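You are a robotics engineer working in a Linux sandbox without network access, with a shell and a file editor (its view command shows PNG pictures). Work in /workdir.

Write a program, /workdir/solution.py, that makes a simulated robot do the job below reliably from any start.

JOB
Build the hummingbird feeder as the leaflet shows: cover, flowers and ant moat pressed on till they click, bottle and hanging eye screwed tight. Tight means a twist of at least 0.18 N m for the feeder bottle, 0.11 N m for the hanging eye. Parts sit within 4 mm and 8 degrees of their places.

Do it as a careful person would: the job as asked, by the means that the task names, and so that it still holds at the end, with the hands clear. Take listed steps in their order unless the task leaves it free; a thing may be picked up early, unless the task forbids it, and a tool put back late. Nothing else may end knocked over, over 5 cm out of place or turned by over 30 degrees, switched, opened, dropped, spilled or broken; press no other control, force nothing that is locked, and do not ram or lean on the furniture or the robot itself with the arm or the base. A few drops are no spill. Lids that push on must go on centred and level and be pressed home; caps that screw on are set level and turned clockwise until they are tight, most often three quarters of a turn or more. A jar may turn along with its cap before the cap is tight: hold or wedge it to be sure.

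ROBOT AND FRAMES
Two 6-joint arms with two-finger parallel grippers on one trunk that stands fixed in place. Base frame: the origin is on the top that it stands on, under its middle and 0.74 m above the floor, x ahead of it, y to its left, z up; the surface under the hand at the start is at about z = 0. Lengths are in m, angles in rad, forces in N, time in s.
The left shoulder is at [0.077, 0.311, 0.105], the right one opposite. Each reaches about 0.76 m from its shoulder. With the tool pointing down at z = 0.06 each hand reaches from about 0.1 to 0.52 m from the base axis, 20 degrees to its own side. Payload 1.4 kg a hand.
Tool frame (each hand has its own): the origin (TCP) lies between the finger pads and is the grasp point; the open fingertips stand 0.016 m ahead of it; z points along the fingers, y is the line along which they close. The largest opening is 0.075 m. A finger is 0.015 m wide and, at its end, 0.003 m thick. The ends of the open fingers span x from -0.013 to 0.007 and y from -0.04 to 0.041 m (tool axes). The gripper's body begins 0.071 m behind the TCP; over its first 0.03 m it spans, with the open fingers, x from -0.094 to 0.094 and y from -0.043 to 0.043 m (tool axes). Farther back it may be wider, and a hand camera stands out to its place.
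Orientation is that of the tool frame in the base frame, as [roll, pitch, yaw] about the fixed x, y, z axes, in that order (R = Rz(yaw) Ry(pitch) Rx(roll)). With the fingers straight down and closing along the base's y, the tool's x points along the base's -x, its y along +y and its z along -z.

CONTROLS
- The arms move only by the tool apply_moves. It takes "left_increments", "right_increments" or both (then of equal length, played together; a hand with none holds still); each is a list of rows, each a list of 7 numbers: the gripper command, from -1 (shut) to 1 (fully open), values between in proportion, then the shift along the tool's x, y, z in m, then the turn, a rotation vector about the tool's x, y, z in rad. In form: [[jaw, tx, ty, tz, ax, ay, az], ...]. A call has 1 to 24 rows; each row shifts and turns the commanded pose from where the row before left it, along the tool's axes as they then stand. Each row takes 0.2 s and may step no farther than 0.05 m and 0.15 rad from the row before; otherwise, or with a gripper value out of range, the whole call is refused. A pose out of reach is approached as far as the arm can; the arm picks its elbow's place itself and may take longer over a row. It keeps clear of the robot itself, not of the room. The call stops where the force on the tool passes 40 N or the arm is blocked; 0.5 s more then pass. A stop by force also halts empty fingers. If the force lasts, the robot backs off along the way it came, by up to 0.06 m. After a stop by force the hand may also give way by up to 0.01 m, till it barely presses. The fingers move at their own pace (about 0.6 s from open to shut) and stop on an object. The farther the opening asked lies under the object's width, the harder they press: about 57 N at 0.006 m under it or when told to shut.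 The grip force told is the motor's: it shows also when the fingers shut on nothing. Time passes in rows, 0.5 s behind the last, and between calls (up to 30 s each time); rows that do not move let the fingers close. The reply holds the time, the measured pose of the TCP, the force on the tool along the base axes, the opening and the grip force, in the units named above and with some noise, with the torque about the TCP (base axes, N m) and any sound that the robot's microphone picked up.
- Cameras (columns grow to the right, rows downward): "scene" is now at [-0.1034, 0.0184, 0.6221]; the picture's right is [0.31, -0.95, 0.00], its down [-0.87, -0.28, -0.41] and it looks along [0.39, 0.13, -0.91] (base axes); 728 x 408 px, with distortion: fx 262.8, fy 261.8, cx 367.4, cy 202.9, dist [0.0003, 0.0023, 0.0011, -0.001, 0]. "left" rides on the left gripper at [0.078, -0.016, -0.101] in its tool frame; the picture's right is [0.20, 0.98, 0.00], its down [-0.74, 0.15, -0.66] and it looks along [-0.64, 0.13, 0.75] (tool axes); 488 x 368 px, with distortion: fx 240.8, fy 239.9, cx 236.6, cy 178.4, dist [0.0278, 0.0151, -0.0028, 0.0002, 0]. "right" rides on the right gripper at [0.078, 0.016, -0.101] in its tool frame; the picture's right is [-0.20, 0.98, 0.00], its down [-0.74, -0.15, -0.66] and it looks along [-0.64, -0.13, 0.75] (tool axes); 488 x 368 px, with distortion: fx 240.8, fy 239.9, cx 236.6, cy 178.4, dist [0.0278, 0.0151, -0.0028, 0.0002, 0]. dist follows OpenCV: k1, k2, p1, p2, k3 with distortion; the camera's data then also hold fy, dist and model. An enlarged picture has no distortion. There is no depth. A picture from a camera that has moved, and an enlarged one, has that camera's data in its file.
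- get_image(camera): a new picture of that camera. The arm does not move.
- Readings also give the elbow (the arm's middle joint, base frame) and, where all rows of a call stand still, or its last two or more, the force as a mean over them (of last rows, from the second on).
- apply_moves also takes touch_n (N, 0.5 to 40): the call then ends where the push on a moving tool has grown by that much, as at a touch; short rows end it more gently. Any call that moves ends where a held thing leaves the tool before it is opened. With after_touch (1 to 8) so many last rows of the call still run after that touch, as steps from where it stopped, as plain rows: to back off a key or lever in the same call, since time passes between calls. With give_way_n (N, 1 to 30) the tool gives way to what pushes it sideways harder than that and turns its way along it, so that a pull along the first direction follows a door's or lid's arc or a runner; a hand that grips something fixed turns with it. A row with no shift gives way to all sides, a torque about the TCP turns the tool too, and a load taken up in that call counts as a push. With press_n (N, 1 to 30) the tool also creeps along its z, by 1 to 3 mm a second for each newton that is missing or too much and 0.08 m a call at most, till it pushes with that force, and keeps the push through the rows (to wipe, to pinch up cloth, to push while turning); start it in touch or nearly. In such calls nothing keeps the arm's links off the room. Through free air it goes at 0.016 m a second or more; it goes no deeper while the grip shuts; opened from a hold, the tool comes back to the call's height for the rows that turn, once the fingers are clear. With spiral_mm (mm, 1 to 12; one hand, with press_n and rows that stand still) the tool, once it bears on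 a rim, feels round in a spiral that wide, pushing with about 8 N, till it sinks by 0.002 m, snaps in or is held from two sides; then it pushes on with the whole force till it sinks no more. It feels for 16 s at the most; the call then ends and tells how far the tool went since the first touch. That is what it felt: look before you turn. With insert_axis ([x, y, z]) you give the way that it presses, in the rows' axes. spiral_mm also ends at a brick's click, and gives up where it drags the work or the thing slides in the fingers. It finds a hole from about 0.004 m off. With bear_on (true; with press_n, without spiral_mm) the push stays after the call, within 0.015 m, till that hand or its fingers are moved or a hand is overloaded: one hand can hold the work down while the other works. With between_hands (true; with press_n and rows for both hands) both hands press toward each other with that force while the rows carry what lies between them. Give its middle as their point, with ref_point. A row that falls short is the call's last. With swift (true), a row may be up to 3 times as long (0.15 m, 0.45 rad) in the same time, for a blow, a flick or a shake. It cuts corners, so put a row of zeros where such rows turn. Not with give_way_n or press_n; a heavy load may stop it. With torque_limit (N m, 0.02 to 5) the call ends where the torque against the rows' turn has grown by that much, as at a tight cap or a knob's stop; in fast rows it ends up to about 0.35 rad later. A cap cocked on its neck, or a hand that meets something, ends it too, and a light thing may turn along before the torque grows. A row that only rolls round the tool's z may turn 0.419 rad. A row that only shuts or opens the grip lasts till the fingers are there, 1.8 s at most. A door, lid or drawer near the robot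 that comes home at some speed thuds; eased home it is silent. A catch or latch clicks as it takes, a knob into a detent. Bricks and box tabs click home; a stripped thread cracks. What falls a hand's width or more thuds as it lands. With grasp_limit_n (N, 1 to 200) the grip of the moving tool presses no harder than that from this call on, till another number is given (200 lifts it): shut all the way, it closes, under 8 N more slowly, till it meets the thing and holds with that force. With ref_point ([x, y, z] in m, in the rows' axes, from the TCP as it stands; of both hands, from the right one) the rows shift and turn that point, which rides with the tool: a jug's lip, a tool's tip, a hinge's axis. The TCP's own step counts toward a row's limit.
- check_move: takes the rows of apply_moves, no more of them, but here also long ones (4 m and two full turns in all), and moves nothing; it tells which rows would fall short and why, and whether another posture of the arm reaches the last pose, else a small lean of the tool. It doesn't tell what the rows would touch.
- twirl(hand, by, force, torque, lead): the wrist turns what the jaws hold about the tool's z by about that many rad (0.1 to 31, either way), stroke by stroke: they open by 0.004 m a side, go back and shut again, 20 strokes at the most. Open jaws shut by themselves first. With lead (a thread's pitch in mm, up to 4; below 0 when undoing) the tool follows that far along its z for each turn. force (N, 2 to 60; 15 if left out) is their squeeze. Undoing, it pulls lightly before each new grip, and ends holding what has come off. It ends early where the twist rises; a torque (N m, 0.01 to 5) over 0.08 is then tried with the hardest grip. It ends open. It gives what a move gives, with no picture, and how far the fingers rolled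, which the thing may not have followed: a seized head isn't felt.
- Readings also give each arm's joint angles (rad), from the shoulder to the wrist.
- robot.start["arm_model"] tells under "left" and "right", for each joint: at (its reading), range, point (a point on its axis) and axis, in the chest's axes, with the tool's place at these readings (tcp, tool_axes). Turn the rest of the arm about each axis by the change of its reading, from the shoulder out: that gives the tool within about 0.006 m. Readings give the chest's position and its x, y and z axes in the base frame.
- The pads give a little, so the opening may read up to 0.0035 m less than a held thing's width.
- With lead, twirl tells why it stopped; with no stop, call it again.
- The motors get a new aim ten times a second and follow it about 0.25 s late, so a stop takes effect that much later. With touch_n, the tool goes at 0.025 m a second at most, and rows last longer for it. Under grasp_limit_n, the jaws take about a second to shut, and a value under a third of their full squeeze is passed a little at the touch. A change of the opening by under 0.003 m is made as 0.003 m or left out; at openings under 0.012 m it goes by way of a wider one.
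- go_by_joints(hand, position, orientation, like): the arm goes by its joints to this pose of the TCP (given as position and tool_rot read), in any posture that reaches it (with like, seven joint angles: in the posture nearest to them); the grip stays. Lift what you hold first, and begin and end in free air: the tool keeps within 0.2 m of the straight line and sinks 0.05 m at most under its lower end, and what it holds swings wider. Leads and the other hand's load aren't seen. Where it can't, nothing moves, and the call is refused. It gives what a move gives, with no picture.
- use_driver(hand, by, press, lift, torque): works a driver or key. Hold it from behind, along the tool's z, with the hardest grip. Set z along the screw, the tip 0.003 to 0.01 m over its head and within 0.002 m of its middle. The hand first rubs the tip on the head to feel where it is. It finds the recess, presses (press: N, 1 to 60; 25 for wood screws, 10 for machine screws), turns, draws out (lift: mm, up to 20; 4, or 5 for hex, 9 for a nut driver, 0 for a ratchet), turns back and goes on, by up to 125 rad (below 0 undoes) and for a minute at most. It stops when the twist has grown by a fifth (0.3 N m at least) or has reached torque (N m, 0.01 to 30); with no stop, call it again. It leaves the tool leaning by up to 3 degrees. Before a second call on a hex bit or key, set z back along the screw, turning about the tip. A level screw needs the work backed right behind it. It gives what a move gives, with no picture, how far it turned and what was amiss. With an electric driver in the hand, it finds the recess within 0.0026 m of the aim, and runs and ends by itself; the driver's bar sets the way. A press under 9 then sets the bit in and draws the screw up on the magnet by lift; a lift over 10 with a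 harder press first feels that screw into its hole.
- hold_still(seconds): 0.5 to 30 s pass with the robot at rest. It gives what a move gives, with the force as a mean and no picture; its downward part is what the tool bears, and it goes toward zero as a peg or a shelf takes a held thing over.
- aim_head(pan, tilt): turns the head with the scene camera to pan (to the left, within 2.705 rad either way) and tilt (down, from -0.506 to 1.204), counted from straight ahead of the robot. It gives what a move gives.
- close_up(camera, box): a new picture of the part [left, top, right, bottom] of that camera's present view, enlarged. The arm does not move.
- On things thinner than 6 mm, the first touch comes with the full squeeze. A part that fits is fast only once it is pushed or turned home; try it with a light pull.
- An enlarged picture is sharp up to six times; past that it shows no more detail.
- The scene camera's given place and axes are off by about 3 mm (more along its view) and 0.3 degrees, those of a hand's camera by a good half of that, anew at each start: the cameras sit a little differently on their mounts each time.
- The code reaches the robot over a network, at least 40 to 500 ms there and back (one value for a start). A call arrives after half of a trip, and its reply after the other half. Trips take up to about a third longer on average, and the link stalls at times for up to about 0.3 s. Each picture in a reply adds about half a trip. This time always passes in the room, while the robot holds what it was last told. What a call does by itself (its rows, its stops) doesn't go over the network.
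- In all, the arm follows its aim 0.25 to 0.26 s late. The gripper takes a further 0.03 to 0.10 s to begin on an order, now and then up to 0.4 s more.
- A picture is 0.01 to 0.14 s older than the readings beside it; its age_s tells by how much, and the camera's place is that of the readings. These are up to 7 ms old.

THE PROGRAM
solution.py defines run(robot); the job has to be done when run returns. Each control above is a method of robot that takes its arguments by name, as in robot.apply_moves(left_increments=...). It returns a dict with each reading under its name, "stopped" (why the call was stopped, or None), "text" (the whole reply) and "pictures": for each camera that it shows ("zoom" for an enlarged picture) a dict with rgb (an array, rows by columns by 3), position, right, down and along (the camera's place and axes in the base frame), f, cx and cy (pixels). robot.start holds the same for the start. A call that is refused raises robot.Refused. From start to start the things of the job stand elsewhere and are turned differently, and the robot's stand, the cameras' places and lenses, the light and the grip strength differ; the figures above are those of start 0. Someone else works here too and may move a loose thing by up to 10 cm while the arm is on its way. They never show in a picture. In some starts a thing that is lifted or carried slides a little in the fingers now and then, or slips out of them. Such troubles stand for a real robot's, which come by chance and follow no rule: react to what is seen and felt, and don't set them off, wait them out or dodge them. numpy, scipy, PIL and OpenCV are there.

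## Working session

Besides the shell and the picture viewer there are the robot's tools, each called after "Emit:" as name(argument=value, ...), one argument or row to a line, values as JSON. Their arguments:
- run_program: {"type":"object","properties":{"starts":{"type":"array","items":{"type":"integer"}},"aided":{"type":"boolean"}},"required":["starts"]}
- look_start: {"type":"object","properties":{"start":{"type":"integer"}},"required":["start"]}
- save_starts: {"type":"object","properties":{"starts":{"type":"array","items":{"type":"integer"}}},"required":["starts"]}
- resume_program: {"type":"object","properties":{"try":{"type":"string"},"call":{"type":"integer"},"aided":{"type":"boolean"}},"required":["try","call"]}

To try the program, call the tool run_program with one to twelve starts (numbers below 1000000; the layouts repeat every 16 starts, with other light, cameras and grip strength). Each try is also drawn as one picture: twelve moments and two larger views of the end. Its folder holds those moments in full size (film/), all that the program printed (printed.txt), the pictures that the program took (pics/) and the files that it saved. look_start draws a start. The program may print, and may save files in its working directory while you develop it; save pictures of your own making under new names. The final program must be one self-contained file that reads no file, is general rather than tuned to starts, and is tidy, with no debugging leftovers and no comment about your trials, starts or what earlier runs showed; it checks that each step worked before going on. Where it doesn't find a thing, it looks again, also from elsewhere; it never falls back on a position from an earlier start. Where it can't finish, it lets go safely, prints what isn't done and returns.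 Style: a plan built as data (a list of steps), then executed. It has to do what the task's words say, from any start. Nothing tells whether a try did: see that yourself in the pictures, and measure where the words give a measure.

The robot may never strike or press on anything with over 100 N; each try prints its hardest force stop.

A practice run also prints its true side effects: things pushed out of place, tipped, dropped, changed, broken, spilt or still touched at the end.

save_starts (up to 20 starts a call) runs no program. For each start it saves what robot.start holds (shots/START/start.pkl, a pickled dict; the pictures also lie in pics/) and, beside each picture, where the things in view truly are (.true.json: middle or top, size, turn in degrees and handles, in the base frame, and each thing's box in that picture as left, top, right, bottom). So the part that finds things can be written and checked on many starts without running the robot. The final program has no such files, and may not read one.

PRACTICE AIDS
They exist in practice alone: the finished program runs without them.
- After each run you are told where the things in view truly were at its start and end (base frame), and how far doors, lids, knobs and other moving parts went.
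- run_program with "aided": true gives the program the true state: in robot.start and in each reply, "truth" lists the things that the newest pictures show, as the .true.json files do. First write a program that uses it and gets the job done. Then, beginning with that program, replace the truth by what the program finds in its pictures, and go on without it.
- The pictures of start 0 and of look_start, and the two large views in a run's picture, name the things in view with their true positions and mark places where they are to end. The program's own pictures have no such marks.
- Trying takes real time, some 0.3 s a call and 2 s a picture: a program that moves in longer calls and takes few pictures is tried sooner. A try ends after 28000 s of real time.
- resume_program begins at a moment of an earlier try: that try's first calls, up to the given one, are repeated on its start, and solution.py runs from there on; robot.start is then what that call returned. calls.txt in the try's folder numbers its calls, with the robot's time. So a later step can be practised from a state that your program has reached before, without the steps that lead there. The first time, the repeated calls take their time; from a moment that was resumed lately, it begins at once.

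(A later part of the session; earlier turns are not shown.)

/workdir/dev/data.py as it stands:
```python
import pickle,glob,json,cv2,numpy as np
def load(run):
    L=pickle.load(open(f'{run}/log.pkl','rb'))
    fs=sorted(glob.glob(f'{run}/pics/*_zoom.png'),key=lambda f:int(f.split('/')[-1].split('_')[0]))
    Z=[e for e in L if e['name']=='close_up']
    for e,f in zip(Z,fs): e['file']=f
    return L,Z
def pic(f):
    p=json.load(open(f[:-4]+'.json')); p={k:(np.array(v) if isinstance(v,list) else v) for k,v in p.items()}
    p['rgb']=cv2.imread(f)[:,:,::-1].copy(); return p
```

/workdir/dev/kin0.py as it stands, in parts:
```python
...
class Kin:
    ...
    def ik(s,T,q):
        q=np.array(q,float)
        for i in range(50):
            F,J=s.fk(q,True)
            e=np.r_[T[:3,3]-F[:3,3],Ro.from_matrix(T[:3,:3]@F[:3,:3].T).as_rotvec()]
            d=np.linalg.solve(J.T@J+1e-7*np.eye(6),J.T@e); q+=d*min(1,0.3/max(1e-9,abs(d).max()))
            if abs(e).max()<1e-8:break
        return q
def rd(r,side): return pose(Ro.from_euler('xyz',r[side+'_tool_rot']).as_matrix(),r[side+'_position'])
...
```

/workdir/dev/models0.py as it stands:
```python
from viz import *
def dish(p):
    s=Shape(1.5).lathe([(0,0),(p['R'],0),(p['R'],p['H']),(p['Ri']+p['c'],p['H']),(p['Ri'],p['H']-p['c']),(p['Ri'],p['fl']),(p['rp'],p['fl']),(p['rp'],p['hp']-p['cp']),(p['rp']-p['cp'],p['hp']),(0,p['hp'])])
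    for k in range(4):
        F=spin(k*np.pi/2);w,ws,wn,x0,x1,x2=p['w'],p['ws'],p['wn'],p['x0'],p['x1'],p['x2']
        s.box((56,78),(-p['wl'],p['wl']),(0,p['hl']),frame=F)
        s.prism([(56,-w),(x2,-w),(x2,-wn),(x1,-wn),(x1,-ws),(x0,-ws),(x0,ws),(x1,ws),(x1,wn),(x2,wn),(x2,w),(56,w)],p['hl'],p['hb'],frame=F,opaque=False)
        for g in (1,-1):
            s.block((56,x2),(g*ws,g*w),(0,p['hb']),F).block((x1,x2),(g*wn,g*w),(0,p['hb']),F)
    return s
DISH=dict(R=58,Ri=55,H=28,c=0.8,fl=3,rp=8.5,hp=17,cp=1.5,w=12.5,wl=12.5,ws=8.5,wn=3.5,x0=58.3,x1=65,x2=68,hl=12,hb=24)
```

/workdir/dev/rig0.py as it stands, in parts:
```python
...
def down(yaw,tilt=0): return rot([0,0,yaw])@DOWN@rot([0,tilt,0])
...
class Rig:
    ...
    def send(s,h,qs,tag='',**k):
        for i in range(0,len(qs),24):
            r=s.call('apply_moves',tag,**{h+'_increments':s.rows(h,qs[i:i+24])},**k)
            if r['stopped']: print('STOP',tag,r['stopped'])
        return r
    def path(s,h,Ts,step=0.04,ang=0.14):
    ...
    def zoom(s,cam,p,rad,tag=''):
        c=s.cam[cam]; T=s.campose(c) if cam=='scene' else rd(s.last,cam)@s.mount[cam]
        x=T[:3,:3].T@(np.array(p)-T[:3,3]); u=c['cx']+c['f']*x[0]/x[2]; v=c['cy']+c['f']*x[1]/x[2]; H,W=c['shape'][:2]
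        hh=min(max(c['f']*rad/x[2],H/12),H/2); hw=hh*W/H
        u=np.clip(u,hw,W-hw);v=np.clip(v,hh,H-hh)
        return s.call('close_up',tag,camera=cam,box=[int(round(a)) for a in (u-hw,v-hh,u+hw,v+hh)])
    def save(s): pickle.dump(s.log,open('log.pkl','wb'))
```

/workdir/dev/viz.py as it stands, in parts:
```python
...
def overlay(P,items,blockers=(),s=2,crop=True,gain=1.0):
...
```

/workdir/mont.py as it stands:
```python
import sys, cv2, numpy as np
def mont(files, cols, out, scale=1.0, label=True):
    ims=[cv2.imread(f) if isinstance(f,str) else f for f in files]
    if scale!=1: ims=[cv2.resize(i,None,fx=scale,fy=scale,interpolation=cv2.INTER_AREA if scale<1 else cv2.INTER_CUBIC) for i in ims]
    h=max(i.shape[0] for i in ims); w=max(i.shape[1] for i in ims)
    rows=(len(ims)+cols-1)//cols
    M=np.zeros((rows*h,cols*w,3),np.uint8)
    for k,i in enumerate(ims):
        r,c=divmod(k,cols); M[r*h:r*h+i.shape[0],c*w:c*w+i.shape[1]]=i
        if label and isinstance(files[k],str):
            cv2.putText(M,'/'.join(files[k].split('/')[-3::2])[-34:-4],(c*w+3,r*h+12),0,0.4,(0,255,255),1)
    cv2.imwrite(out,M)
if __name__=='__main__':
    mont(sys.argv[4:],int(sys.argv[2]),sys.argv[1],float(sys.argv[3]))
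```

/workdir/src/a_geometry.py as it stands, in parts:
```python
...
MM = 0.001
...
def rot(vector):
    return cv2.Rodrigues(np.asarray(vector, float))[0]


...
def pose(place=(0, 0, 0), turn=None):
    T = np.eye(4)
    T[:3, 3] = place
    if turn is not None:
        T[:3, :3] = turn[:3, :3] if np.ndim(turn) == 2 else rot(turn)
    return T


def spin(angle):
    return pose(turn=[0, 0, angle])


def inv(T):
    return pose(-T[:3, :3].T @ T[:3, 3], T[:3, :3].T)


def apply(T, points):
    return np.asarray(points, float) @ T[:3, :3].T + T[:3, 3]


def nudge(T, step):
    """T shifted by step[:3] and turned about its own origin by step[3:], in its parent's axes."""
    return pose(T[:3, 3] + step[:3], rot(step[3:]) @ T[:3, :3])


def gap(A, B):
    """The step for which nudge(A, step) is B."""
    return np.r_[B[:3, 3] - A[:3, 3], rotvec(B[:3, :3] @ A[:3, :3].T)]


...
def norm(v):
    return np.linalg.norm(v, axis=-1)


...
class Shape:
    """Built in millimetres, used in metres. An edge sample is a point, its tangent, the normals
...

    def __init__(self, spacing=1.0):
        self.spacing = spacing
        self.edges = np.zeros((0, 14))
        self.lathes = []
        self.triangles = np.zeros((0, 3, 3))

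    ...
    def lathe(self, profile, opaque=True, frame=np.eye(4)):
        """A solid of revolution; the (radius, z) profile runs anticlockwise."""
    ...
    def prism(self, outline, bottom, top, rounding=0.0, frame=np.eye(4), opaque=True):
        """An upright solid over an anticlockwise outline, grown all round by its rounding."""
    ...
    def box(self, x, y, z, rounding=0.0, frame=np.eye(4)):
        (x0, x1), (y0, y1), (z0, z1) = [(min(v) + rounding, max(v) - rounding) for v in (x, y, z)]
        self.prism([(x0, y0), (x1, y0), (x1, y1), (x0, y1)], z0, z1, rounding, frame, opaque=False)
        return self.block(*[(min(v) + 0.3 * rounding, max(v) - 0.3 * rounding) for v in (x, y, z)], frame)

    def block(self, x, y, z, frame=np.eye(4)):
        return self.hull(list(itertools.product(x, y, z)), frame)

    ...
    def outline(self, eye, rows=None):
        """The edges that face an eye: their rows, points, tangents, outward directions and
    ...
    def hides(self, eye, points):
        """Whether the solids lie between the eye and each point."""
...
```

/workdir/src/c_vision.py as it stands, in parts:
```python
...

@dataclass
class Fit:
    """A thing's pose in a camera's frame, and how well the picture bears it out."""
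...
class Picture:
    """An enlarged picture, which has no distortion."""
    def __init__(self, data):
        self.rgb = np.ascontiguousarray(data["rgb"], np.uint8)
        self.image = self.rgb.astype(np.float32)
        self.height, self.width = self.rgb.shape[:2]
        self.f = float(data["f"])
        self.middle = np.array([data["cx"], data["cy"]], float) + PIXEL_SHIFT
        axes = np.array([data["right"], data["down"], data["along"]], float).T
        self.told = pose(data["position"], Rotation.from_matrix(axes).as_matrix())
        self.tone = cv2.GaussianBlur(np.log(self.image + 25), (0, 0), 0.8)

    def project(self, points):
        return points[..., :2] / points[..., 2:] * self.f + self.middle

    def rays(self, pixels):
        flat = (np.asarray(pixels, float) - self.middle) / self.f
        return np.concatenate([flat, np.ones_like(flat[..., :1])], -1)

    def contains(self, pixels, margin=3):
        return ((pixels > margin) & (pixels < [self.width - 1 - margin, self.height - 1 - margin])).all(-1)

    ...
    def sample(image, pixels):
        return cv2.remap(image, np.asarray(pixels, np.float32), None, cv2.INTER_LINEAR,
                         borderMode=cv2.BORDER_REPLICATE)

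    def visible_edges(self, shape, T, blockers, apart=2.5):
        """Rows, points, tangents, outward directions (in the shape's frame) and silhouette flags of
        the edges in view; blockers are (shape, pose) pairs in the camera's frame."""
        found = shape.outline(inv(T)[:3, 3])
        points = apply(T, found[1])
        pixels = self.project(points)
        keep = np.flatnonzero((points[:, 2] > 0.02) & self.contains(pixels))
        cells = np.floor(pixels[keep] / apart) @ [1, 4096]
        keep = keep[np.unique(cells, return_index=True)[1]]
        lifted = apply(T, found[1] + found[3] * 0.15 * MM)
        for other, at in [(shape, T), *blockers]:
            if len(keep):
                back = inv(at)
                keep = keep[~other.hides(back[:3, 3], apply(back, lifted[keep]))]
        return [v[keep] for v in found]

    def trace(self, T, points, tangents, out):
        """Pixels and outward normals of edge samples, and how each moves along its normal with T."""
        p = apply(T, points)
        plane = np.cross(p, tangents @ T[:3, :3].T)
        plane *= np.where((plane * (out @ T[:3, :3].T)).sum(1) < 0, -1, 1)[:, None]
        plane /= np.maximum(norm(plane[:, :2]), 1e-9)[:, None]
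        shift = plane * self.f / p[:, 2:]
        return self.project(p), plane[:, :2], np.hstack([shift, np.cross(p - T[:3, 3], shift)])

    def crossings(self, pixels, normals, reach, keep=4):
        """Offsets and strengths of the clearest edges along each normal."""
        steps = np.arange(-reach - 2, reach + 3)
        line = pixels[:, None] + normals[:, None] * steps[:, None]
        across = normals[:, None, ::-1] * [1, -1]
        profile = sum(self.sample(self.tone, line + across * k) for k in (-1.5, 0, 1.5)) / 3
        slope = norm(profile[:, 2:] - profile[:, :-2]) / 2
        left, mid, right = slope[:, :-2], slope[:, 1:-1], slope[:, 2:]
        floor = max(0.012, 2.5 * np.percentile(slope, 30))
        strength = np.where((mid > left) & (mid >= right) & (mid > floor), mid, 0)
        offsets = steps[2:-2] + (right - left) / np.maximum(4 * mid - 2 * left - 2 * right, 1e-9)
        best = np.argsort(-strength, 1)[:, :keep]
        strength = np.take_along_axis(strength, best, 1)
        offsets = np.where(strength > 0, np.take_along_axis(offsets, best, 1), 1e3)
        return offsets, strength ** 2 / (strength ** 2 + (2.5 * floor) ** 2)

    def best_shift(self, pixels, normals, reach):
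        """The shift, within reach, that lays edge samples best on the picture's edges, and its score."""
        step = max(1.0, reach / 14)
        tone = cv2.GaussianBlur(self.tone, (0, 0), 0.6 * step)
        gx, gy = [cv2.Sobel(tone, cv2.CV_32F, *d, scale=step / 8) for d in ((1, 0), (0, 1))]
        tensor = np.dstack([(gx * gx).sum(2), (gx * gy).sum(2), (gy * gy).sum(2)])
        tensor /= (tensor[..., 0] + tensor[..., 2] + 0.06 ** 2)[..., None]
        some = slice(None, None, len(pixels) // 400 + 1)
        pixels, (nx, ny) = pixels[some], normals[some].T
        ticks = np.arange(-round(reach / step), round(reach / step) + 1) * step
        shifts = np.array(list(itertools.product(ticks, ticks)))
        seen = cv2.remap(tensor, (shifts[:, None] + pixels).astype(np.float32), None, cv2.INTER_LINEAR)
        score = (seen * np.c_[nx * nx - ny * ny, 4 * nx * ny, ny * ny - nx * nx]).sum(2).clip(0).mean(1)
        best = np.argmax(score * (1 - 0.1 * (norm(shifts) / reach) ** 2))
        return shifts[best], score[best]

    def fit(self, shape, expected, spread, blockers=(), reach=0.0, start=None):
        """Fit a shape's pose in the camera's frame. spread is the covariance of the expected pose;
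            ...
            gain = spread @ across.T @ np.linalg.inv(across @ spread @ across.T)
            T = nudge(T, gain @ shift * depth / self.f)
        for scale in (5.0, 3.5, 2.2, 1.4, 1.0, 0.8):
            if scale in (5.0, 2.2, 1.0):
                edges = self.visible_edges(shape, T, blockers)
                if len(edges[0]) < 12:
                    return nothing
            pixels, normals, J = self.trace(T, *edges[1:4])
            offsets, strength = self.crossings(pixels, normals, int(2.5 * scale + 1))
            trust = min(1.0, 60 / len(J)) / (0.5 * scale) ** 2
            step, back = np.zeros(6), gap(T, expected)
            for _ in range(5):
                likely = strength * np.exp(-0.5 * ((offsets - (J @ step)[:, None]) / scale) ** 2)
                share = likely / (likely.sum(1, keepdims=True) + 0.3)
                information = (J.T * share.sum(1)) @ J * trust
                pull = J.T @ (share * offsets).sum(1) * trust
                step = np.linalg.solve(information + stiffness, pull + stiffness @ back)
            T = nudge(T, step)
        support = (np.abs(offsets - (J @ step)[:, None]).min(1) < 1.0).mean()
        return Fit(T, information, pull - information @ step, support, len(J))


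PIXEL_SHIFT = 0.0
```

View /workdir/tmp/a.png

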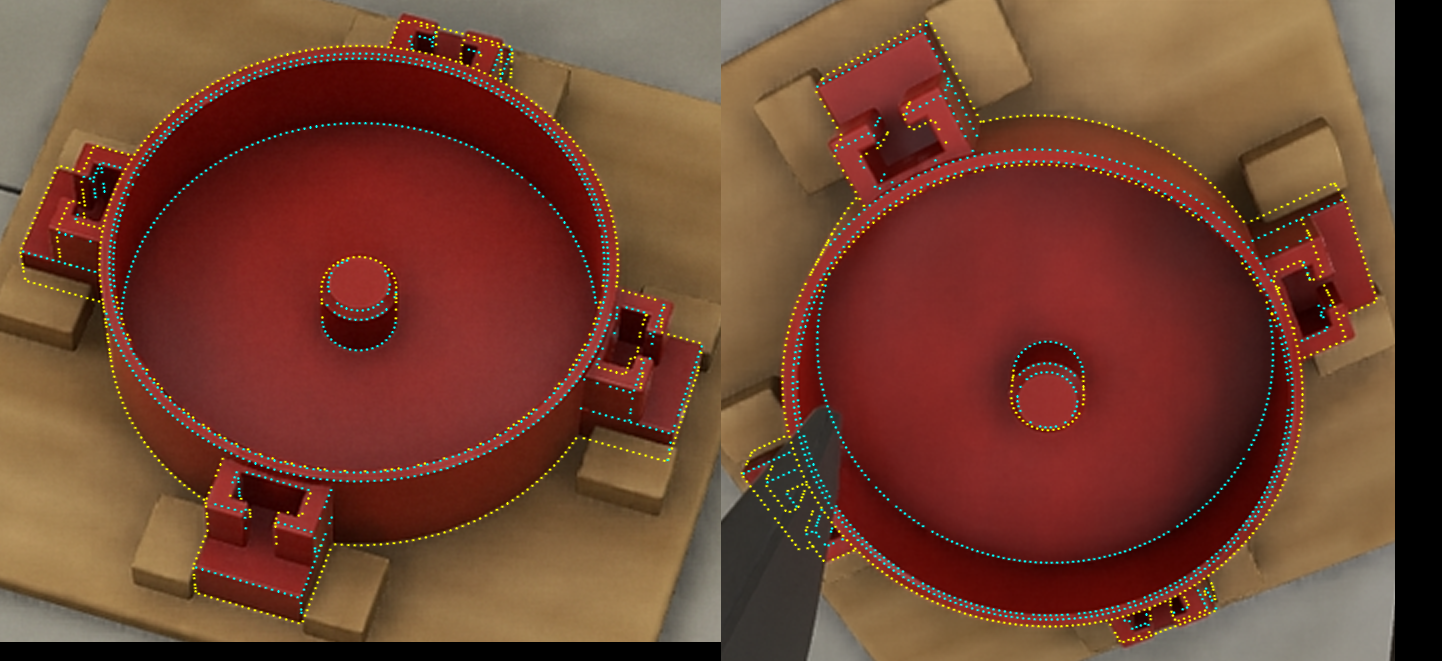

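```bash
cd /workdir && cat > dev/ba.py <<'EOF'
from viz import *
def ba(make,p,free,views,scales=(3,2,1.5,1,1,0.8,0.8),prior=2.0,verbose=True):
    """views: list of dict(P,T,[T0,S],[block])"""
    p=dict(p);p0=dict(p);n=len(free)
    for sc in scales:
        sh=make(p);shs=[]
        for k in free:
            for d in (1e-3,-1e-3):
                q=dict(p);q[k]+=d;s2=make(q)
                if len(s2.edges)==len(sh.edges):break
            shs.append((s2,d))
        D=[]
        for v in views:
            P,T=v['P'],v['T'];e=P.visible_edges(sh,T,v.get('block',()))
            px,nr,J=P.trace(T,*e[1:4]);eye=inv(T)[:3,3]
            G=np.array([((P.project(apply(T,s2.outline(eye,e[0])[1]))-px)*nr).sum(1)/d for s2,d in shs]).T.reshape(len(px),n)
            G[np.abs(G)>200]=0
            off,st=P.crossings(px,nr,int(2.5*sc+1));D.append((np.hstack([J,G]),off,st))
        N=6*len(views)+n;x=np.zeros(N)
        for it in range(6):
            H=np.zeros((N,N));b=np.zeros(N)
            for i,(v,(J,off,st)) in enumerate(zip(views,D)):
                ix=np.r_[6*i:6*i+6,N-n:N]
                r=off-(J@x[ix])[:,None];l=st*np.exp(-.5*(r/sc)**2);shr=l/(l.sum(1,keepdims=True)+.3)
                H[np.ix_(ix,ix)]+=(J.T*shr.sum(1))@J/sc**2;b[ix]+=J.T@(shr*off).sum(1)/sc**2
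                v['sup']=(np.abs(r).min(1)<1).mean()
                K=np.linalg.inv(v['S']) if 'S' in v else np.eye(6)*1e2
                H[6*i:6*i+6,6*i:6*i+6]+=K;b[6*i:6*i+6]+=K@gap(v['T'],v.get('T0',v['T']))
            H[N-n:,N-n:]+=np.eye(n)/prior**2;b[N-n:]+=np.array([p0[k]-p[k] for k in free])/prior**2
            x=np.linalg.solve(H,b)
        for i,v in enumerate(views): v['T']=nudge(v['T'],x[6*i:6*i+6])
        for k,d in zip(free,x[N-n:]):p[k]+=d
    sd=np.sqrt(np.diag(np.linalg.inv(H))[N-n:])
    if verbose:
        print(' '.join(f'{k}={p[k]:.2f}({s:.2f})' for k,s in zip(free,sd)));print('sup',np.array([v['sup'] for v in views]))
    return p
def search(P,sh,T0,S,reach,n=6,seed=0):
    rs=np.random.RandomState(seed);best=None
    for i in range(n):
        T=nudge(T0,rs.multivariate_normal(np.zeros(6),S)*(0.6 if i else 0))
        f=P.fit(sh,T0,S,reach=reach,start=T);f=P.fit(sh,T0,S,start=f.pose)
        if best is None or f.support*f.count**.3>best.support*best.count**.3:best=f
    return best
EOF
cat > tmp/a.py <<'EOF'
import sys;sys.path[:0]=['/workdir/dev']
from models0 import *
from ba import *
L,Z=load('runs/005_start0')
F=[e for e in Z if e['tag'] in('fing','tip')]
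for k in range(6):
    A=Picture(pic(F[3*k+1]['file']));B=Picture(pic(F[3*k+2]['file']))
    x,y=np.meshgrid(np.arange(B.width),np.arange(B.height));z=B.f/A.f
    w=cv2.remap(A.image,A.project(B.rays(np.dstack([x,y]))).astype(np.float32),None,cv2.INTER_CUBIC).mean(2)
    b=cv2.GaussianBlur(B.image.mean(2),(0,0),z*0.5);M=np.eye(2,3,dtype=np.float32)
    cv2.findTransformECC(b,w,M,cv2.MOTION_TRANSLATION);print(A.f,A.middle,A.rgb.shape,z,M[:,2]/(z-1))
W=pose([0.288,0.15,0.006]);sh=dish(DISH);V=[]
for e in Z:
    if e['tag']=='dish':
        P=Picture(pic(e['file']));f=search(P,sh,inv(P.told)@W,np.diag([0.008]*3+[0.05]*3)**2,0.025,5);V.append(dict(P=P,T=f.pose,e=e))
p=ba(dish,DISH,list(DISH),V)
pickle.dump((p,V),open('tmp/dishV.pkl','wb'))
for v in V[1:]:
    e=v['e'];r=e['reply'];tool=[l for l in L if l['n']<e['n'] and 'left_position' in l['reply']][-1]['reply']
    Tr=pose(tool['left_position'],Rotation.from_euler('xyz',tool['left_tool_rot']).as_matrix())
    Tt=W@inv(v['T'])@inv(v['P'].told)@Tr;g=gap(Tr,Tt)
    print(e['q']['left'],'world',g*1e3,'tool',Tr[:3,:3].T@g[:3]*1e3,Tr[:3,:3].T@g[3:]*1e3,np.sign(e['qc']['left']-e['q']['left']).astype(int))
EOF
time python3 tmp/a.py
```

```text
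247.8 [237.4 179.6] (372, 488, 3) 3.711460855528652 [-0.49 -0.24]
247.8 [237.4 179.6] (372, 488, 3) 3.771186440677966 [-0.33 -0.21]
247.8 [237.4 179.6] (372, 488, 3) 3.7425343018563355 [-0.29 -0.34]
247.8 [237.4 179.6] (372, 488, 3) 3.711460855528652 [-0.42 -0.31]
247.8 [237.4 179.6] (372, 488, 3) 3.860774818401937 [-0.45 -0.37]
247.8 [237.4 179.6] (372, 488, 3) 3.7425343018563355 [-0.37 -0.12]
R=55.38(0.02) Ri=55.14(0.03) H=30.92(0.10) c=0.25(0.03) fl=7.92(0.11) rp=8.86(0.02) hp=19.75(0.15) cp=-0.04(0.08) w=12.38(0.02) wl=12.27(0.02) ws=7.43(0.02) wn=3.53(0.02) x0=59.58(0.03) x1=66.20(0.03) x2=69.97(0.03) hl=15.92(0.10) hb=28.87(0.10)
sup [0.74 0.75 0.78 0.74 0.81 0.81 0.7  0.7  0.68 0.82 0.82 0.62 0.62 0.81 0.85 0.73 0.75 0.71 0.72 0.81 0.74 0.82]
[ 0.58  0.32  1.6   1.26  1.56 -0.03] world [ 1.41 10.36  9.86 87.28 23.69  2.56] tool [ 5.06  9.22 -9.8 ] [-58.15  69.11  -5.21] [ 1  1 -1 -1  1  1]
[0.41 0.29 1.66 1.22 1.56 0.56] world [ -0.18   5.97   8.02  75.24  29.29 -15.85] tool [-0.54  5.98 -7.99] [-79.25  17.19  13.91] [-1 -1  1 -1  1  1]
[0.28 0.04 1.93 1.19 1.57 1.34] world [ -0.39   4.37   5.44  56.45  46.25 -12.48] tool [-3.57  2.56 -5.43] [-68.09 -26.71  11.48] [-1 -1  1 -1  1  1]
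[0.4  0.25 1.68 1.2  1.56 0.64] world [ 1.72  6.59  7.79 67.46 24.16 14.03] tool [-3.33  5.86 -7.85] [-71.41   6.7  -13.62] [ 1  1 -1  1  1 -1]
[0.58 0.31 1.6  1.22 1.56 0.03] world [ 2.89  9.57  9.39 70.16 14.81 11.49] tool [ 2.41  9.57 -9.52] [-52.1   49.39 -10.98] [ 1  1 -1  1  1 -1]
[ 0.76  0.28  1.67  1.22  1.56 -0.6 ] world [ 5.89 12.39  9.23 70.01 10.79  9.46] tool [10.91  8.27 -9.27] [ -4.53  70.49 -10.82] [ 1 -1  1 -1  1 -1]
[ 0.88  0.04  1.93  1.19  1.56 -1.37] world [ 9.46 13.37  9.21 73.    8.56 11.8 ] tool [16.28 -1.22 -9.3 ] [ 52.41  51.19 -13.23] [ 1 -1  1 -1  1 -1]
[ 0.77  0.23  1.7   1.2   1.56 -0.68] world [  6.61  10.58   9.74  67.81   1.5  -19.34] tool [ 9.54  7.84 -9.89] [-6.32 67.47 19.56] [-1  1 -1  1  1  1]
[ 0.59  0.31  1.59  1.22  1.56 -0.05] world [  2.73   8.88   9.59  69.52  12.24 -19.1 ] tool [ 3.03  8.68 -9.68] [-47.89  51.71  19.48] [-1  1 -1  1  1  1]
[ 0.59  0.31  1.35  1.43  1.56 -0.03] world [ 3.74  6.13  8.95 69.6   0.95 -2.8 ] tool [ 0.07  7.11 -9.  ] [-55.9   41.22   5.31] [-1  1 -1  1  1  1]
[ 0.59  0.03  1.69  1.43  1.56 -0.02] world [ 2.34  9.46 10.81 70.56 17.02 -6.86] tool [  3.64   9.01 -10.83] [-47.9   54.64   6.07] [-1 -1  1 -1  1  1]
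[ 0.59 -0.11  1.83  1.42  1.56 -0.02] world [ 2.19  9.94  8.03 69.54 13.23 -4.8 ] tool [ 3.82  9.36 -8.12] [-49.51  50.59   4.82] [-1 -1  1  1  1  1]
[ 0.58  0.41  1.59  1.16  1.56 -0.03] world [ 2.08  9.5   9.77 77.81 13.84  0.29] tool [ 3.88  8.9  -9.78] [-55.8   55.94  -1.49] [ 1  1 -1 -1  1  1]
[ 0.42  0.37  1.53  1.25  1.57 -0.15] world [ 2.85  6.07  8.23 72.11 22.8   9.71] tool [ 1.    6.6  -8.25] [-48.13  58.18 -10.61] [ 1 -1 -1  1  1 -1]
[0.75 0.35 1.52 1.27 1.56 0.12] world [ 4.73 10.42  8.07 75.27  3.8  -7.57] tool [ 2.36 11.16 -8.12] [-58.59  47.49   7.01] [-1 -1 -1  1  1  1]
[0.59 0.69 1.16 1.48 1.57 0.01] world [ 5.92  5.2   9.85 76.8   7.58 -7.85] tool [ -0.25   7.56 -10.09] [-60.7   48.15  -3.7 ] [-1  1 -1  1  1 -1]
[ 0.59 -0.09  2.03  0.95  1.57 -0.  ] world [-3.62 12.88  5.8  81.58 36.22  6.79] tool [ 8.41  8.72 -8.11] [-47.86  75.45   5.54] [-1 -1  1 -1 -1 -1]
[ 0.58 -0.35  2.27  0.76  1.57 -0.  ] world [-2.23 12.91  1.22 70.55 31.65 15.23] tool [ 7.52  9.51 -5.11] [-43.58  65.48   4.95] [-1 -1  1 -1 -1 -1]
[ 0.46  0.34  1.59  1.21  1.3  -0.14] world [ 5.64  7.28  6.37 70.9   3.26 -0.77] tool [-0.91  7.14 -8.58] [-57.17  41.22  -8.41] [-1  1 -1  1 -1 -1]
[0.72 0.35 1.57 1.25 1.83 0.1 ] world [ 3.14  7.79 10.4  66.67 10.93 -4.53] tool [ 2.07 10.55 -7.95] [-47.97  45.    16.09] [ 1  1  1 -1  1  1]
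[0.59 0.35 1.58 1.25 1.61 0.02] world [ 2.99  9.94  9.73 86.1   8.52  0.61] tool [ 3.22 10.3  -9.27] [-67.33  54.34  -0.51] [-1 -1  1 -1 -1 -1]
real	0m39.660s
user	0m56.386s
sys	0m2.608s
```

```bash
cd /workdir && sed -i 's/^PIXEL_SHIFT = 0.0/PIXEL_SHIFT = -0.5/' src/c_vision.py && cat > solution.py <<'EOF'
import sys;sys.path.insert(0,'/workdir/dev')
from rig0 import *
def run(robot):
    g=Rig(robot)
    try: go(g,robot)
    finally: g.save()
def go(g,robot):
    th={}
    for t in robot.start['truth']: th.setdefault(t['name'].split()[-1],[]).append(np.array(t['centre']))
    d=th['dish'][0]
    for k in ('dish','cover'): g.zoom('scene',th[k][0],0.09,'s'+k)
    L='left';K=g.K[L]
    T=g.C[L].copy();T[2,3]=0.14;g.go(L,T)
    g.go(L,pose(down(-0.6),[d[0],d[1],0.14]))
    for yaw,tilt,off,z in ((-0.3,0,[-0.065,0],0.06),(-0.3,-0.4,[-0.08,0],0.06),(-0.3,0,[0.0,0.0],0.06),(-0.6,0,[0.07,0.0],0.06),(-1.5,0,[0.0,-0.07],0.06)):
        g.go(L,pose(down(yaw,tilt),np.r_[d[:2]+off,z])); g.zoom(L,d,0.085,'near')
        for k in range(4):
            p=d+rot([0,0,k*np.pi/2])@[0.064,0,0.008]
            c=g.cam[L];x=np.linalg.inv(rd(g.last,L)@g.mount[L])@np.r_[p,1]
            if abs(x[0]/x[2])<0.85 and -0.65<x[1]/x[2]<0.3: g.zoom(L,p,0.02,'br')
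        g.zoom(L,d,0.02,'br')
    g.go(L,pose(down(-0.6),np.r_[d[:2],0.09]))
    for j in range(6):
        st=(0.008,0.012,0.012,0.012,0.012,0.016)[j]
        for sg,n in ((1,5),(-1,10),(1,5)):
            for i in range(n):
                q=g.qc[L].copy();q[j]+=sg*st;g.send(L,[q,q]);g.zoom(L,d,0.08,f'j{j}')
    rs=np.random.RandomState(1);n=0
    while n<40:
        T=pose(down(rs.uniform(-2.5,1.3),rs.uniform(-0.5,0.3))@rot([rs.uniform(-.3,.3),0,0]),np.r_[d[:2]+rs.uniform([-0.16,-0.2],[0.06,0.13]),rs.uniform(0.09,0.17)])
        x=np.linalg.inv(T@g.mount[L])@np.r_[d,1];q=K.ik(T,[0.5,0.3,1.6,1.2,1.57,0])
        if not(abs(x[0]/x[2])<0.65 and -0.45<x[1]/x[2]<-0.15 and (q>K.rng[:,0]+.03).all() and (q<K.rng[:,1]-.03).all()):continue
        g.go(L,T);g.zoom(L,d,0.085,'rand');n+=1
EOF
```

```text
(no output)
```

Emit:
run_program(
  starts=[12,5],
  aided=true,
)

```text
start 12: the program ran to its end; ended at 306 s after 354 calls; force stops 0; side effects: none; picture: runs/006_start12/film.png
truly, at the start (base frame, m): float valve middle [0.118, 0.009, 0.009], turned -56.0 degrees; perch middle [0.336, 0.007, 0.005], turned -137.0 degrees; perch middle [0.364, -0.073, 0.005], turned -162.0 degrees; perch middle [0.412, -0.162, 0.005], turned -158.0 degrees; perch middle [0.323, -0.28, 0.005], turned -168.0 degrees; sealing ring middle [0.399, 0.315, 0.023], turned -92.0 degrees; feeder cover middle [0.222, -0.136, 0.014], turned -76.0 degrees; flower port middle [0.33, 0.46, 0.016], turned -92.0 degrees; flower port middle [0.327, 0.405, 0.016], turned -92.0 degrees; flower port middle [0.325, 0.35, 0.016], turned -92.0 degrees; flower port middle [0.323, 0.295, 0.016], turned -92.0 degrees; feeder bottle middle [0.403, 0.43, 0.059], turned -92.0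 degrees; ant moat middle [0.237, -0.289, 0.017], turned -89.0 degrees; hanging eye middle [0.401, 0.375, 0.026], turned -92.0 degrees; parts board middle [0.372, 0.383, 0.011], turned -92.0 degrees; feeder dish middle [0.288, 0.15, 0.02], turned -90.0 degrees
truly, at the end (base frame, m): float valve middle [0.118, 0.009, 0.009], turned -56.0 degrees; perch middle [0.336, 0.007, 0.005], turned -137.0 degrees; perch middle [0.364, -0.073, 0.005], turned -162.0 degrees; perch middle [0.412, -0.162, 0.005], turned -158.0 degrees; perch middle [0.323, -0.28, 0.005], turned -168.0 degrees; sealing ring middle [0.399, 0.315, 0.023], turned -92.0 degrees; feeder cover middle [0.222, -0.136, 0.014], turned -76.0 degrees; flower port middle [0.33, 0.46, 0.016], turned -92.0 degrees; flower port middle [0.327, 0.405, 0.016], turned -92.0 degrees; flower port middle [0.325, 0.35, 0.016], turned -92.0 degrees; flower port middle [0.323, 0.295, 0.016], turned -92.0 degrees; feeder bottle middle [0.403, 0.43, 0.059], turned -92.0 degrees; ant moat middle [0.237, -0.289, 0.017], turned -89.0 degrees; hanging eye middle [0.401, 0.375, 0.026], turned -92.0 degrees; feeder dish middle [0.288, 0.15, 0.02], turned -90.0 degrees; parts board middle [0.372, 0.383, 0.011], turned -92.0 degrees
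clip [0.    0.    0.    0.    0.    0.017]
clip [0.    0.    0.    0.    0.    0.161]
clip [0.    0.    0.    0.    0.    0.309]
clip [0.    0.    0.    0.    0.    0.462]
clip [0.    0.    0.    0.    0.    0.619]
clip [0.   0.   0.   0.   0.   0.78]
clip [0.    0.    0.    0.    0.    0.945]
clip [0.    0.    0.    0.    0.    1.112]
clip [0.   0.   0.   0.   0.   1.28]
clip [0.    0.    0.    0.    0.    1.449]
clip [0.    0.    0.    0.    0.    1.616]
clip [0.    0.    0.    0.    0.    1.782]
clip [0.    0.    0.    0.    0.    1.945]
clip [0.    0.    0.    0.    0.    2.104]
clip [0.   0.   0.   0.   0.   2.26]
clip [0.    0.    0.    0.    0.    2.411]
clip [0.    0.    0.    0.    0.    2.558]
clip [0.    0.    0.    0.    0.    2.701]
clip [0.   0.   0.   0.   0.   2.84]
clip [0.    0.    0.    0.    0.    0.141]
clip [0.    0.    0.    0.    0.    0.284]
clip [0.   0.   0.   0.   0.   0.43]
clip [0.    0.    0.    0.    0.    0.577]
clip [0.    0.    0.    0.    0.    0.724]
clip [0.    0.    0.    0.    0.    0.872]
clip [0.    0.    0.    0.    0.    1.019]
clip [0.    0.    0.    0.    0.    1.165]
clip [0.    0.    0.    0.    0.    1.309]
clip [0.   0.   0.   0.   0.   1.45]
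clip [0.    0.    0.    0.    0.    1.588]
clip [0.    0.    0.    0.    0.    1.724]
clip [0.    0.    0.    0.    0.    1.856]
clip [0.    0.    0.    0.    0.    1.985]
clip [0.    0.    0.    0.    0.    2.112]
clip [0.    0.    0.    0.    0.    2.236]
clip [0.    0.    0.    0.    0.    2.357]
clip [0.    0.    0.    0.    0.    2.475]
clip [0.    0.    0.    0.    0.    0.017]
clip [0.    0.    0.    0.    0.    0.157]
clip [0.    0.    0.    0.    0.    0.299]
clip [0.    0.    0.    0.    0.    0.445]
clip [0.    0.    0.    0.    0.    0.593]
clip [0.    0.    0.    0.    0.    0.744]
clip [0.    0.    0.    0.    0.    0.897]
clip [0.    0.    0.    0.    0.    1.051]
clip [0.    0.    0.    0.    0.    1.206]
clip [0.    0.    0.    0.    0.    1.362]
clip [0.    0.    0.    0.    0.    1.516]
clip [0.   0.   0.   0.   0.   1.67]
clip [0.    0.    0.    0.    0.    1.822]
clip [0.    0.    0.    0.    0.    1.972]
clip [0.   0.   0.   0.   0.   2.12]
clip [0.    0.    0.    0.    0.    2.264]
clip [0.    0.    0.    0.    0.    2.407]
clip [0.    0.    0.    0.    0.    2.546]
clip [0.    0.    0.    0.    0.    2.683]

start 5: the program ran to its end; ended at 365 s after 354 calls; force stops 0; side effects: none; picture: runs/006_start5/film.png
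truly, at the start (base frame, m): float valve middle [0.158, -0.006, 0.009], turned -92.0 degrees; perch middle [0.324, -0.003, 0.005], turned -150.0 degrees; perch middle [0.452, -0.111, 0.005], turned -150.0 degrees; perch middle [0.32, -0.156, 0.005], turned 162.0 degrees; perch middle [0.454, -0.261, 0.005], turned 161.0 degrees; sealing ring middle [0.395, 0.32, 0.023], turned -93.0 degrees; feeder cover middle [0.196, -0.148, 0.014], turned -75.0 degrees; flower port middle [0.327, 0.465, 0.016], turned -93.0 degrees; flower port middle [0.324, 0.411, 0.016], turned -93.0 degrees; flower port middle [0.322, 0.356, 0.016], turned -93.0 degrees; flower port middle [0.319, 0.301, 0.016], turned -93.0 degrees; feeder bottle middle [0.401, 0.434, 0.059], turned -93.0 degrees; ant moat middle [0.232, -0.309, 0.017], turned -98.0 degrees; hanging eye middle [0.398, 0.38, 0.026], turned -93.0 degrees; parts board middle [0.368, 0.388, 0.011], turned -93.0 degrees; feeder dish middle [0.288, 0.15, 0.02], turned -90.0 degrees
truly, at the end (base frame, m): float valve middle [0.158, -0.006, 0.009], turned -92.0 degrees; perch middle [0.324, -0.003, 0.005], turned -150.0 degrees; perch middle [0.452, -0.111, 0.005], turned -150.0 degrees; perch middle [0.32, -0.156, 0.005], turned 162.0 degrees; perch middle [0.454, -0.261, 0.005], turned 161.0 degrees; sealing ring middle [0.395, 0.32, 0.023], turned -93.0 degrees; feeder cover middle [0.196, -0.148, 0.014], turned -75.0 degrees; flower port middle [0.327, 0.465, 0.016], turned -93.0 degrees; flower port middle [0.324, 0.411, 0.016], turned -93.0 degrees; flower port middle [0.322, 0.356, 0.016], turned -93.0 degrees; flower port middle [0.319, 0.301, 0.016], turned -93.0 degrees; feeder bottle middle [0.401, 0.434, 0.059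], turned -93.0 degrees; ant moat middle [0.232, -0.309, 0.017], turned -98.0 degrees; hanging eye middle [0.398, 0.38, 0.026], turned -93.0 degrees; feeder dish middle [0.288, 0.15, 0.02], turned -90.0 degrees; parts board middle [0.368, 0.388, 0.011], turned -93.0 degrees
clip [0.    0.    0.    0.    0.    0.019]
clip [0.    0.    0.    0.    0.    0.162]
clip [0.   0.   0.   0.   0.   0.31]
clip [0.    0.    0.    0.    0.    0.463]
clip [0.   0.   0.   0.   0.   0.62]
clip [0.    0.    0.    0.    0.    0.782]
clip [0.    0.    0.    0.    0.    0.946]
clip [0.    0.    0.    0.    0.    1.113]
clip [0.    0.    0.    0.    0.    1.281]
clip [0.   0.   0.   0.   0.   1.45]
clip [0.    0.    0.    0.    0.    1.618]
clip [0.    0.    0.    0.    0.    1.783]
clip [0.    0.    0.    0.    0.    1.946]
clip [0.    0.    0.    0.    0.    2.106]
clip [0.    0.    0.    0.    0.    2.261]
clip [0.    0.    0.    0.    0.    2.412]
clip [0.    0.    0.    0.    0.    2.559]
clip [0.    0.    0.    0.    0.    2.702]
clip [0.    0.    0.    0.    0.    2.841]
clip [0.    0.    0.    0.    0.    0.141]
clip [0.    0.    0.    0.    0.    0.284]
clip [0.   0.   0.   0.   0.   0.43]
clip [0.    0.    0.    0.    0.    0.577]
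clip [0.    0.    0.    0.    0.    0.725]
clip [0.    0.    0.    0.    0.    0.873]
clip [0.   0.   0.   0.   0.   1.02]
clip [0.    0.    0.    0.    0.    1.165]
clip [0.    0.    0.    0.    0.    1.309]
clip [0.   0.   0.   0.   0.   1.45]
clip [0.    0.    0.    0.    0.    1.589]
clip [0.    0.    0.    0.    0.    1.724]
clip [0.    0.    0.    0.    0.    1.857]
clip [0.    0.    0.    0.    0.    1.986]
clip [0.    0.    0.    0.    0.    2.113]
clip [0.    0.    0.    0.    0.    2.236]
clip [0.    0.    0.    0.    0.    2.357]
clip [0.    0.    0.    0.    0.    2.476]
clip [0.    0.    0.    0.    0.    0.018]
clip [0.    0.    0.    0.    0.    0.158]
clip [0.    0.    0.    0.    0.    0.301]
clip [0.    0.    0.    0.    0.    0.446]
clip [0.    0.    0.    0.    0.    0.595]
clip [0.    0.    0.    0.    0.    0.746]
clip [0.    0.    0.    0.    0.    0.898]
clip [0.    0.    0.    0.    0.    1.053]
clip [0.    0.    0.    0.    0.    1.208]
clip [0.    0.    0.    0.    0.    1.363]
clip [0.    0.    0.    0.    0.    1.518]
clip [0.    0.    0.    0.    0.    1.671]
clip [0.    0.    0.    0.    0.    1.823]
clip [0.    0.    0.    0.    0.    1.973]
clip [0.    0.    0.    0.    0.    2.121]
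clip [0.    0.    0.    0.    0.    2.265]
clip [0.    0.    0.    0.    0.    2.408]
clip [0.    0.    0.    0.    0.    2.547]
clip [0.    0.    0.    0.    0.    2.684]
```

```bash
cd /workdir; python3 - <<'EOF'
import sys;sys.path.insert(0,'dev')
from data import *
from mont import mont
L,Z=load('runs/006_start12')
f=[e['file'] for e in Z if e['tag']=='br'];print(len(f))
mont([f[i] for i in (2,6,8,10,12,15) if i<len(f)],3,'tmp/a.png',0.9)
EOF
```

```text
19
```

View /workdir/tmp/a.png

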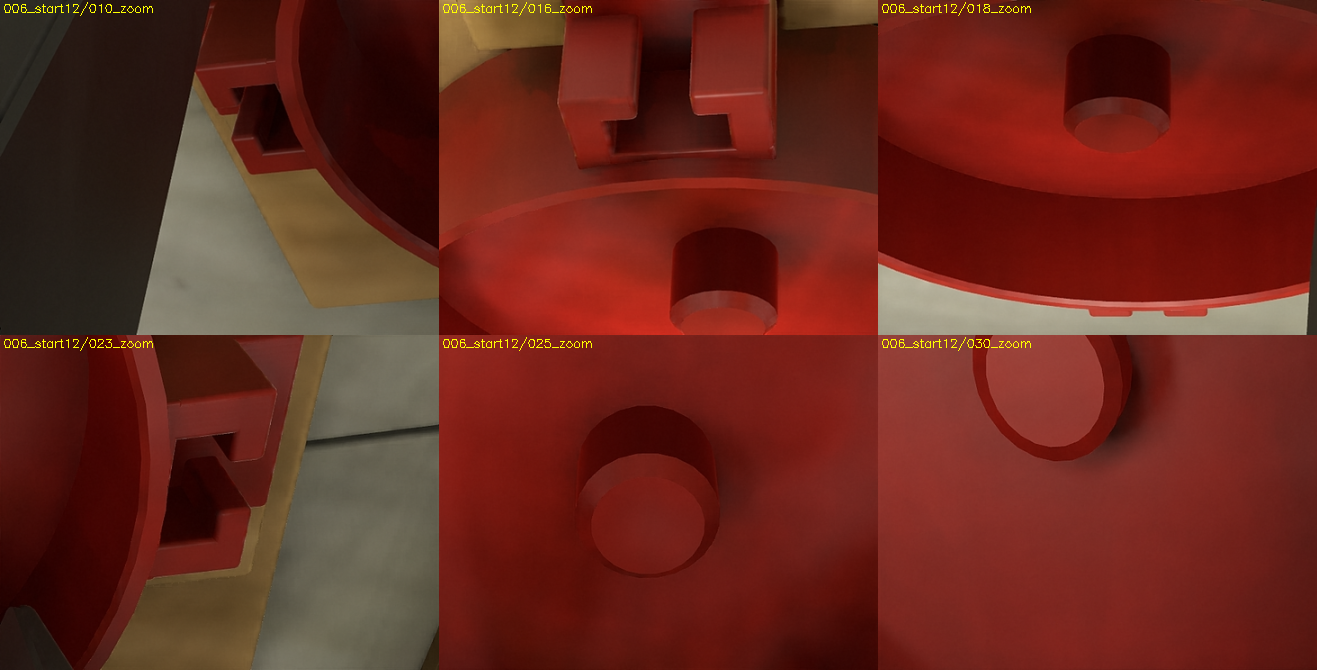

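```bash
cd /workdir && python3 - <<'EOF'
import re
s=open('src/a_geometry.py').read()
s=s.replace('''    def __init__(self, spacing=1.0):
        self.spacing = spacing
''','''    def __init__(self, colour=None, spacing=1.0):
        self.colour = colour
        self.spacing = spacing
''')
open('src/a_geometry.py','w').write(s)
s=open('src/c_vision.py').read()
s=s.replace('''        self.image = self.rgb.astype(np.float32)
''','''        self.image = cv2.GaussianBlur(self.rgb.astype(np.float32), (0, 0), 0.7)
''').replace('+ PIXEL_SHIFT','- 0.5').replace('\n\nPIXEL_SHIFT = -0.5\n','')
s=s.replace('''        self.tone = cv2.GaussianBlur(np.log(self.image + 25), (0, 0), 0.8)
''','''        self.tone = np.log(self.image + 20)
        self._colours = {}

    def colour(self, name):
        """For each pixel, how far (0 to 1) it has the named colour."""
        if name not in self._colours:
            r, g, b = self.tone.transpose(2, 0, 1)
            measure, low, high = COLOURS[name]
            self._colours[name] = np.clip((measure(r, g, b) - low) / (high - low), 0, 1).astype(np.float32)
        return self._colours[name]
''')
s=s.replace('''@dataclass
class Fit:''','''COLOURS = {
    "red": (lambda r, g, b: r - g - 0.8 * np.maximum(g - b, 0), 0.10, 0.35),
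    "green": (lambda r, g, b: np.minimum(g - r, 2 * (g - b)), 0.08, 0.28),
    "yellow": (lambda r, g, b: np.minimum(g, r) - b - 0.5 * np.abs(r - g), 0.40, 0.70),
    "black": (lambda r, g, b: -np.maximum(r, g) - 2 * np.abs(r - b), -5.3, -4.8),
}


@dataclass
class Fit:''')
a=s.index('    def visible_edges');b=s.index('    def trace')
s=s[:a]+'''    def visible_edges(self, shape, T, blockers, apart=2.5):
        """Rows, points, tangents and outward directions (in the shape's frame) of the edges in view,
        and whether each borders on the background. blockers are (shape, pose in the camera's frame)."""
        eye = inv(T)[:3, 3]
        found = shape.outline(eye)
        points = apply(T, found[1])
        pixels = self.project(points)
        keep = np.flatnonzero((points[:, 2] > 0.02) & self.contains(pixels))
        cells = np.floor(pixels[keep] / apart) @ [1, 4096]
        keep = keep[np.unique(cells, return_index=True)[1]]
        lifted = found[1] + found[3] * 0.15 * MM
        for other, at in [(shape, T), *blockers]:
            if len(keep):
                back = inv(at)
                keep = keep[~other.hides(back[:3, 3], apply(back @ T, lifted[keep]))]
        rows, points, tangents, out, limb = [v[keep] for v in found]
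        limb[limb] = ~shape.hides(eye, eye + 3 * (lifted[keep][limb] - eye))
        return rows, points, tangents, out, limb

'''+s[b:]
a=s.index('    def crossings');b=s.index('    def best_shift')
s=s[:a]+'''    def crossings(self, pixels, normals, reach, colour, outer, keep=4):
        """Offsets and strengths of the clearest edges along each normal, favouring those that have
        the thing's colour on the sides where it should be."""
        steps = np.arange(-reach - 2, reach + 3)
        line = pixels[:, None] + normals[:, None] * steps[:, None]
        across = normals[:, None, ::-1] * [1, -1]
        profile = sum(self.sample(self.image, line + across * k) for k in (-1.5, 0, 1.5)) / 3
        slope = norm(profile[:, 2:] - profile[:, :-2]) / 2
        left, mid, right = slope[:, :-2], slope[:, 1:-1], slope[:, 2:]
        floor = max(1.0, 2.2 * np.percentile(slope, 15))
        strength = np.where((mid > left) & (mid >= right) & (mid > floor), mid, 0)
        strength /= strength + 1.5 * floor + 0.04 * profile[:, 2:-2].max(2)
        ringing = mid < 0.22 * cv2.dilate(mid, np.ones((1, 9), np.uint8))
        strength[ringing] *= 0.25
        if colour:
            has = self.sample(self.colour(colour), line)
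            inside, outside = has[:, :-4], has[:, 4:]
            strength *= (0.1 + 0.9 * inside) * np.where(outer[:, None], 1 - 0.8 * outside, 0.1 + 0.9 * outside)
        offsets = steps[2:-2] + (right - left) / np.maximum(4 * mid - 2 * left - 2 * right, 1e-9)
        best = np.argsort(-strength, 1)[:, :keep]
        strength = np.take_along_axis(strength, best, 1)
        return np.where(strength > 0, np.take_along_axis(offsets, best, 1), 1e3), strength

'''+s[b:]
s=s.replace("self.crossings(pixels, normals, int(2.5 * scale + 1))","self.crossings(pixels, normals, int(2 * scale + 5), shape.colour, edges[4])")
s=s.replace("likely.sum(1, keepdims=True) + 0.3)","likely.sum(1, keepdims=True) + 0.2)")
s=s.replace("support = (np.abs(offsets - (J @ step)[:, None]).min(1) < 1.0).mean()","support = np.minimum(1, 4 * (strength * (np.abs(offsets - (J @ step)[:, None]) < 1.2)).max(1)).mean()")
open('src/c_vision.py','w').write(s)

s=open('dev/ba.py').read()
a=s.index("            P,T=v['P'],v['T']");b=s.index("        N=6*len")
s=s[:a]+'''            T=v['T'];DD=[]
            for P in [v['P']]+v.get('more',[]):
                e=P.visible_edges(sh,T,v.get('block',()))
                if len(e[0])<3: continue
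                px,nr,J=P.trace(T,*e[1:4]);eye=inv(T)[:3,3]
                G=np.array([((P.project(apply(T,s2.outline(eye,e[0])[1]))-px)*nr).sum(1)/d for s2,d in shs]).T.reshape(len(px),n)
                G[np.abs(G)>200]=0
                off,st=P.crossings(px,nr,int(2*sc+5),sh.colour,e[4]);DD.append((np.hstack([J,G]),off,st))
            D.append([np.vstack(x) for x in zip(*DD)])
'''+s[b:]
s=s.replace("v['sup']=(np.abs(r).min(1)<1).mean()","v['sup']=np.minimum(1,4*(st*(np.abs(r)<1.2)).max(1)).mean()").replace('+.3)','+.2)')
open('dev/ba.py','w').write(s)
EOF
cat > dev/models0.py <<'EOF'
from viz import *
def dish(p):
    s=Shape('red',1.2).lathe([(0,0),(p['R'],0),(p['R'],p['H']),(p['Ri']+p['c'],p['H']),(p['Ri'],p['H']-p['cz']),(p['Ri'],p['fl']),(p['rp'],p['fl']),(p['rp'],p['hp']-p['cpz']),(p['rp']-p['cp'],p['hp']),(0,p['hp'])])
    for k in range(4):
        F=spin(k*np.pi/2);w,ws,wn,x0,x1,x2=p['w'],p['ws'],p['wn'],p['x0'],p['x1'],p['x2']
        s.box((55,p['xl']),(-p['wl'],p['wl']),(0,p['hl']),frame=F)
        s.prism([(55,-w),(x2,-w),(x2,-wn),(x1,-wn),(x1,-ws),(x0,-ws),(x0,ws),(x1,ws),(x1,wn),(x2,wn),(x2,w),(55,w)],p['hl'],p['hb'],frame=F,opaque=False)
        for g in (1,-1):
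            s.block((55,x2),(g*ws,g*w),(0,p['hb']),F).block((x1,x2),(g*wn,g*w),(0,p['hb']),F).block((57,79),(g*12,g*28),(-1,8),F)
    return s
DISH=dict(R=57.4,Ri=54.4,H=28,c=1.2,cz=1.2,fl=3,rp=8.6,hp=17,cp=1.8,cpz=1.8,w=12.3,wl=12.3,ws=7.4,wn=3.5,x0=58.8,x1=65.6,x2=69.6,hl=12,hb=24,xl=77.8)
EOF
cat > tmp/a.py <<'EOF'
import sys;sys.path[:0]=['/workdir/dev']
from models0 import *
from ba import *
W=pose([0.288,0.15,0.006]);sh=dish(DISH);V=[]
for run in ('runs/006_start12','runs/006_start5'):
  L,Z=load(run);k=0
  for e in Z:
    if e['tag']=='rand':k+=1
    if e['tag'] in('near','sdish') or e['tag']=='rand' and k%5==0:
        P=Picture(pic(e['file']));f=search(P,sh,inv(P.told)@W,np.diag([0.008]*3+[0.05]*3)**2,0.025,6);V.append(dict(P=P,T=f.pose,e=e,more=[],s0=f.support))
    if e['tag']=='br': V[-1]['more'].append(Picture(pic(e['file'])))
print(np.array([v['s0'] for v in V]))
V=[v for v in V if v['s0']>0.4]
p=ba(dish,DISH,[k for k in DISH if k!='xl'],V,scales=(2,2,1.5,1.5,1,1,0.8,0.8),prior=0.5)
for v in V:
    if v['e']['tag']=='sdish':print(gap(W,v['P'].told@v['T'])*1e3)
sh=dish(p);near=[v for v in V if v['more']]
mont([overlay(near[1]['more'][1],[(sh,near[1]['T'])],crop=False,s=1.4),overlay(near[2]['more'][1],[(sh,near[2]['T'])],crop=False,s=1.4)],2,'tmp/a.png')
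EOF
time python3 tmp/a.py
```

```text
[0.75 0.6  0.7  0.63 0.72 0.69 0.81 0.8  0.73 0.76 0.73 0.71 0.78 0.71 0.76 0.55 0.56 0.5  0.69 0.62 0.7  0.7  0.67 0.69 0.65 0.62 0.64 0.56]
R=57.95(0.01) Ri=54.97(0.01) H=26.70(0.02) c=0.11(0.01) cz=1.47(0.48) fl=2.82(0.03) rp=8.92(0.01) hp=16.89(0.03) cp=1.95(0.01) cpz=2.11(0.02) w=12.35(0.01) wl=12.32(0.01) ws=7.35(0.01) wn=3.37(0.00) x0=59.18(0.01) x1=66.06(0.01) x2=69.69(0.01) hl=10.46(0.03) hb=23.62(0.02)
sup [0.87 0.39 0.41 0.47 0.55 0.71 0.87 0.88 0.84 0.84 0.8  0.83 0.86 0.82 0.87 0.57 0.57 0.48 0.71 0.68 0.83 0.83 0.81 0.81 0.82 0.8  0.81 0.75]
[-5.81  1.7   2.47  3.8   2.75  1.58]
[-0.22  4.68 -2.16 -2.18 -4.59  3.24]
real	1m25.316s
user	2m11.953s
sys	0m8.597s
```

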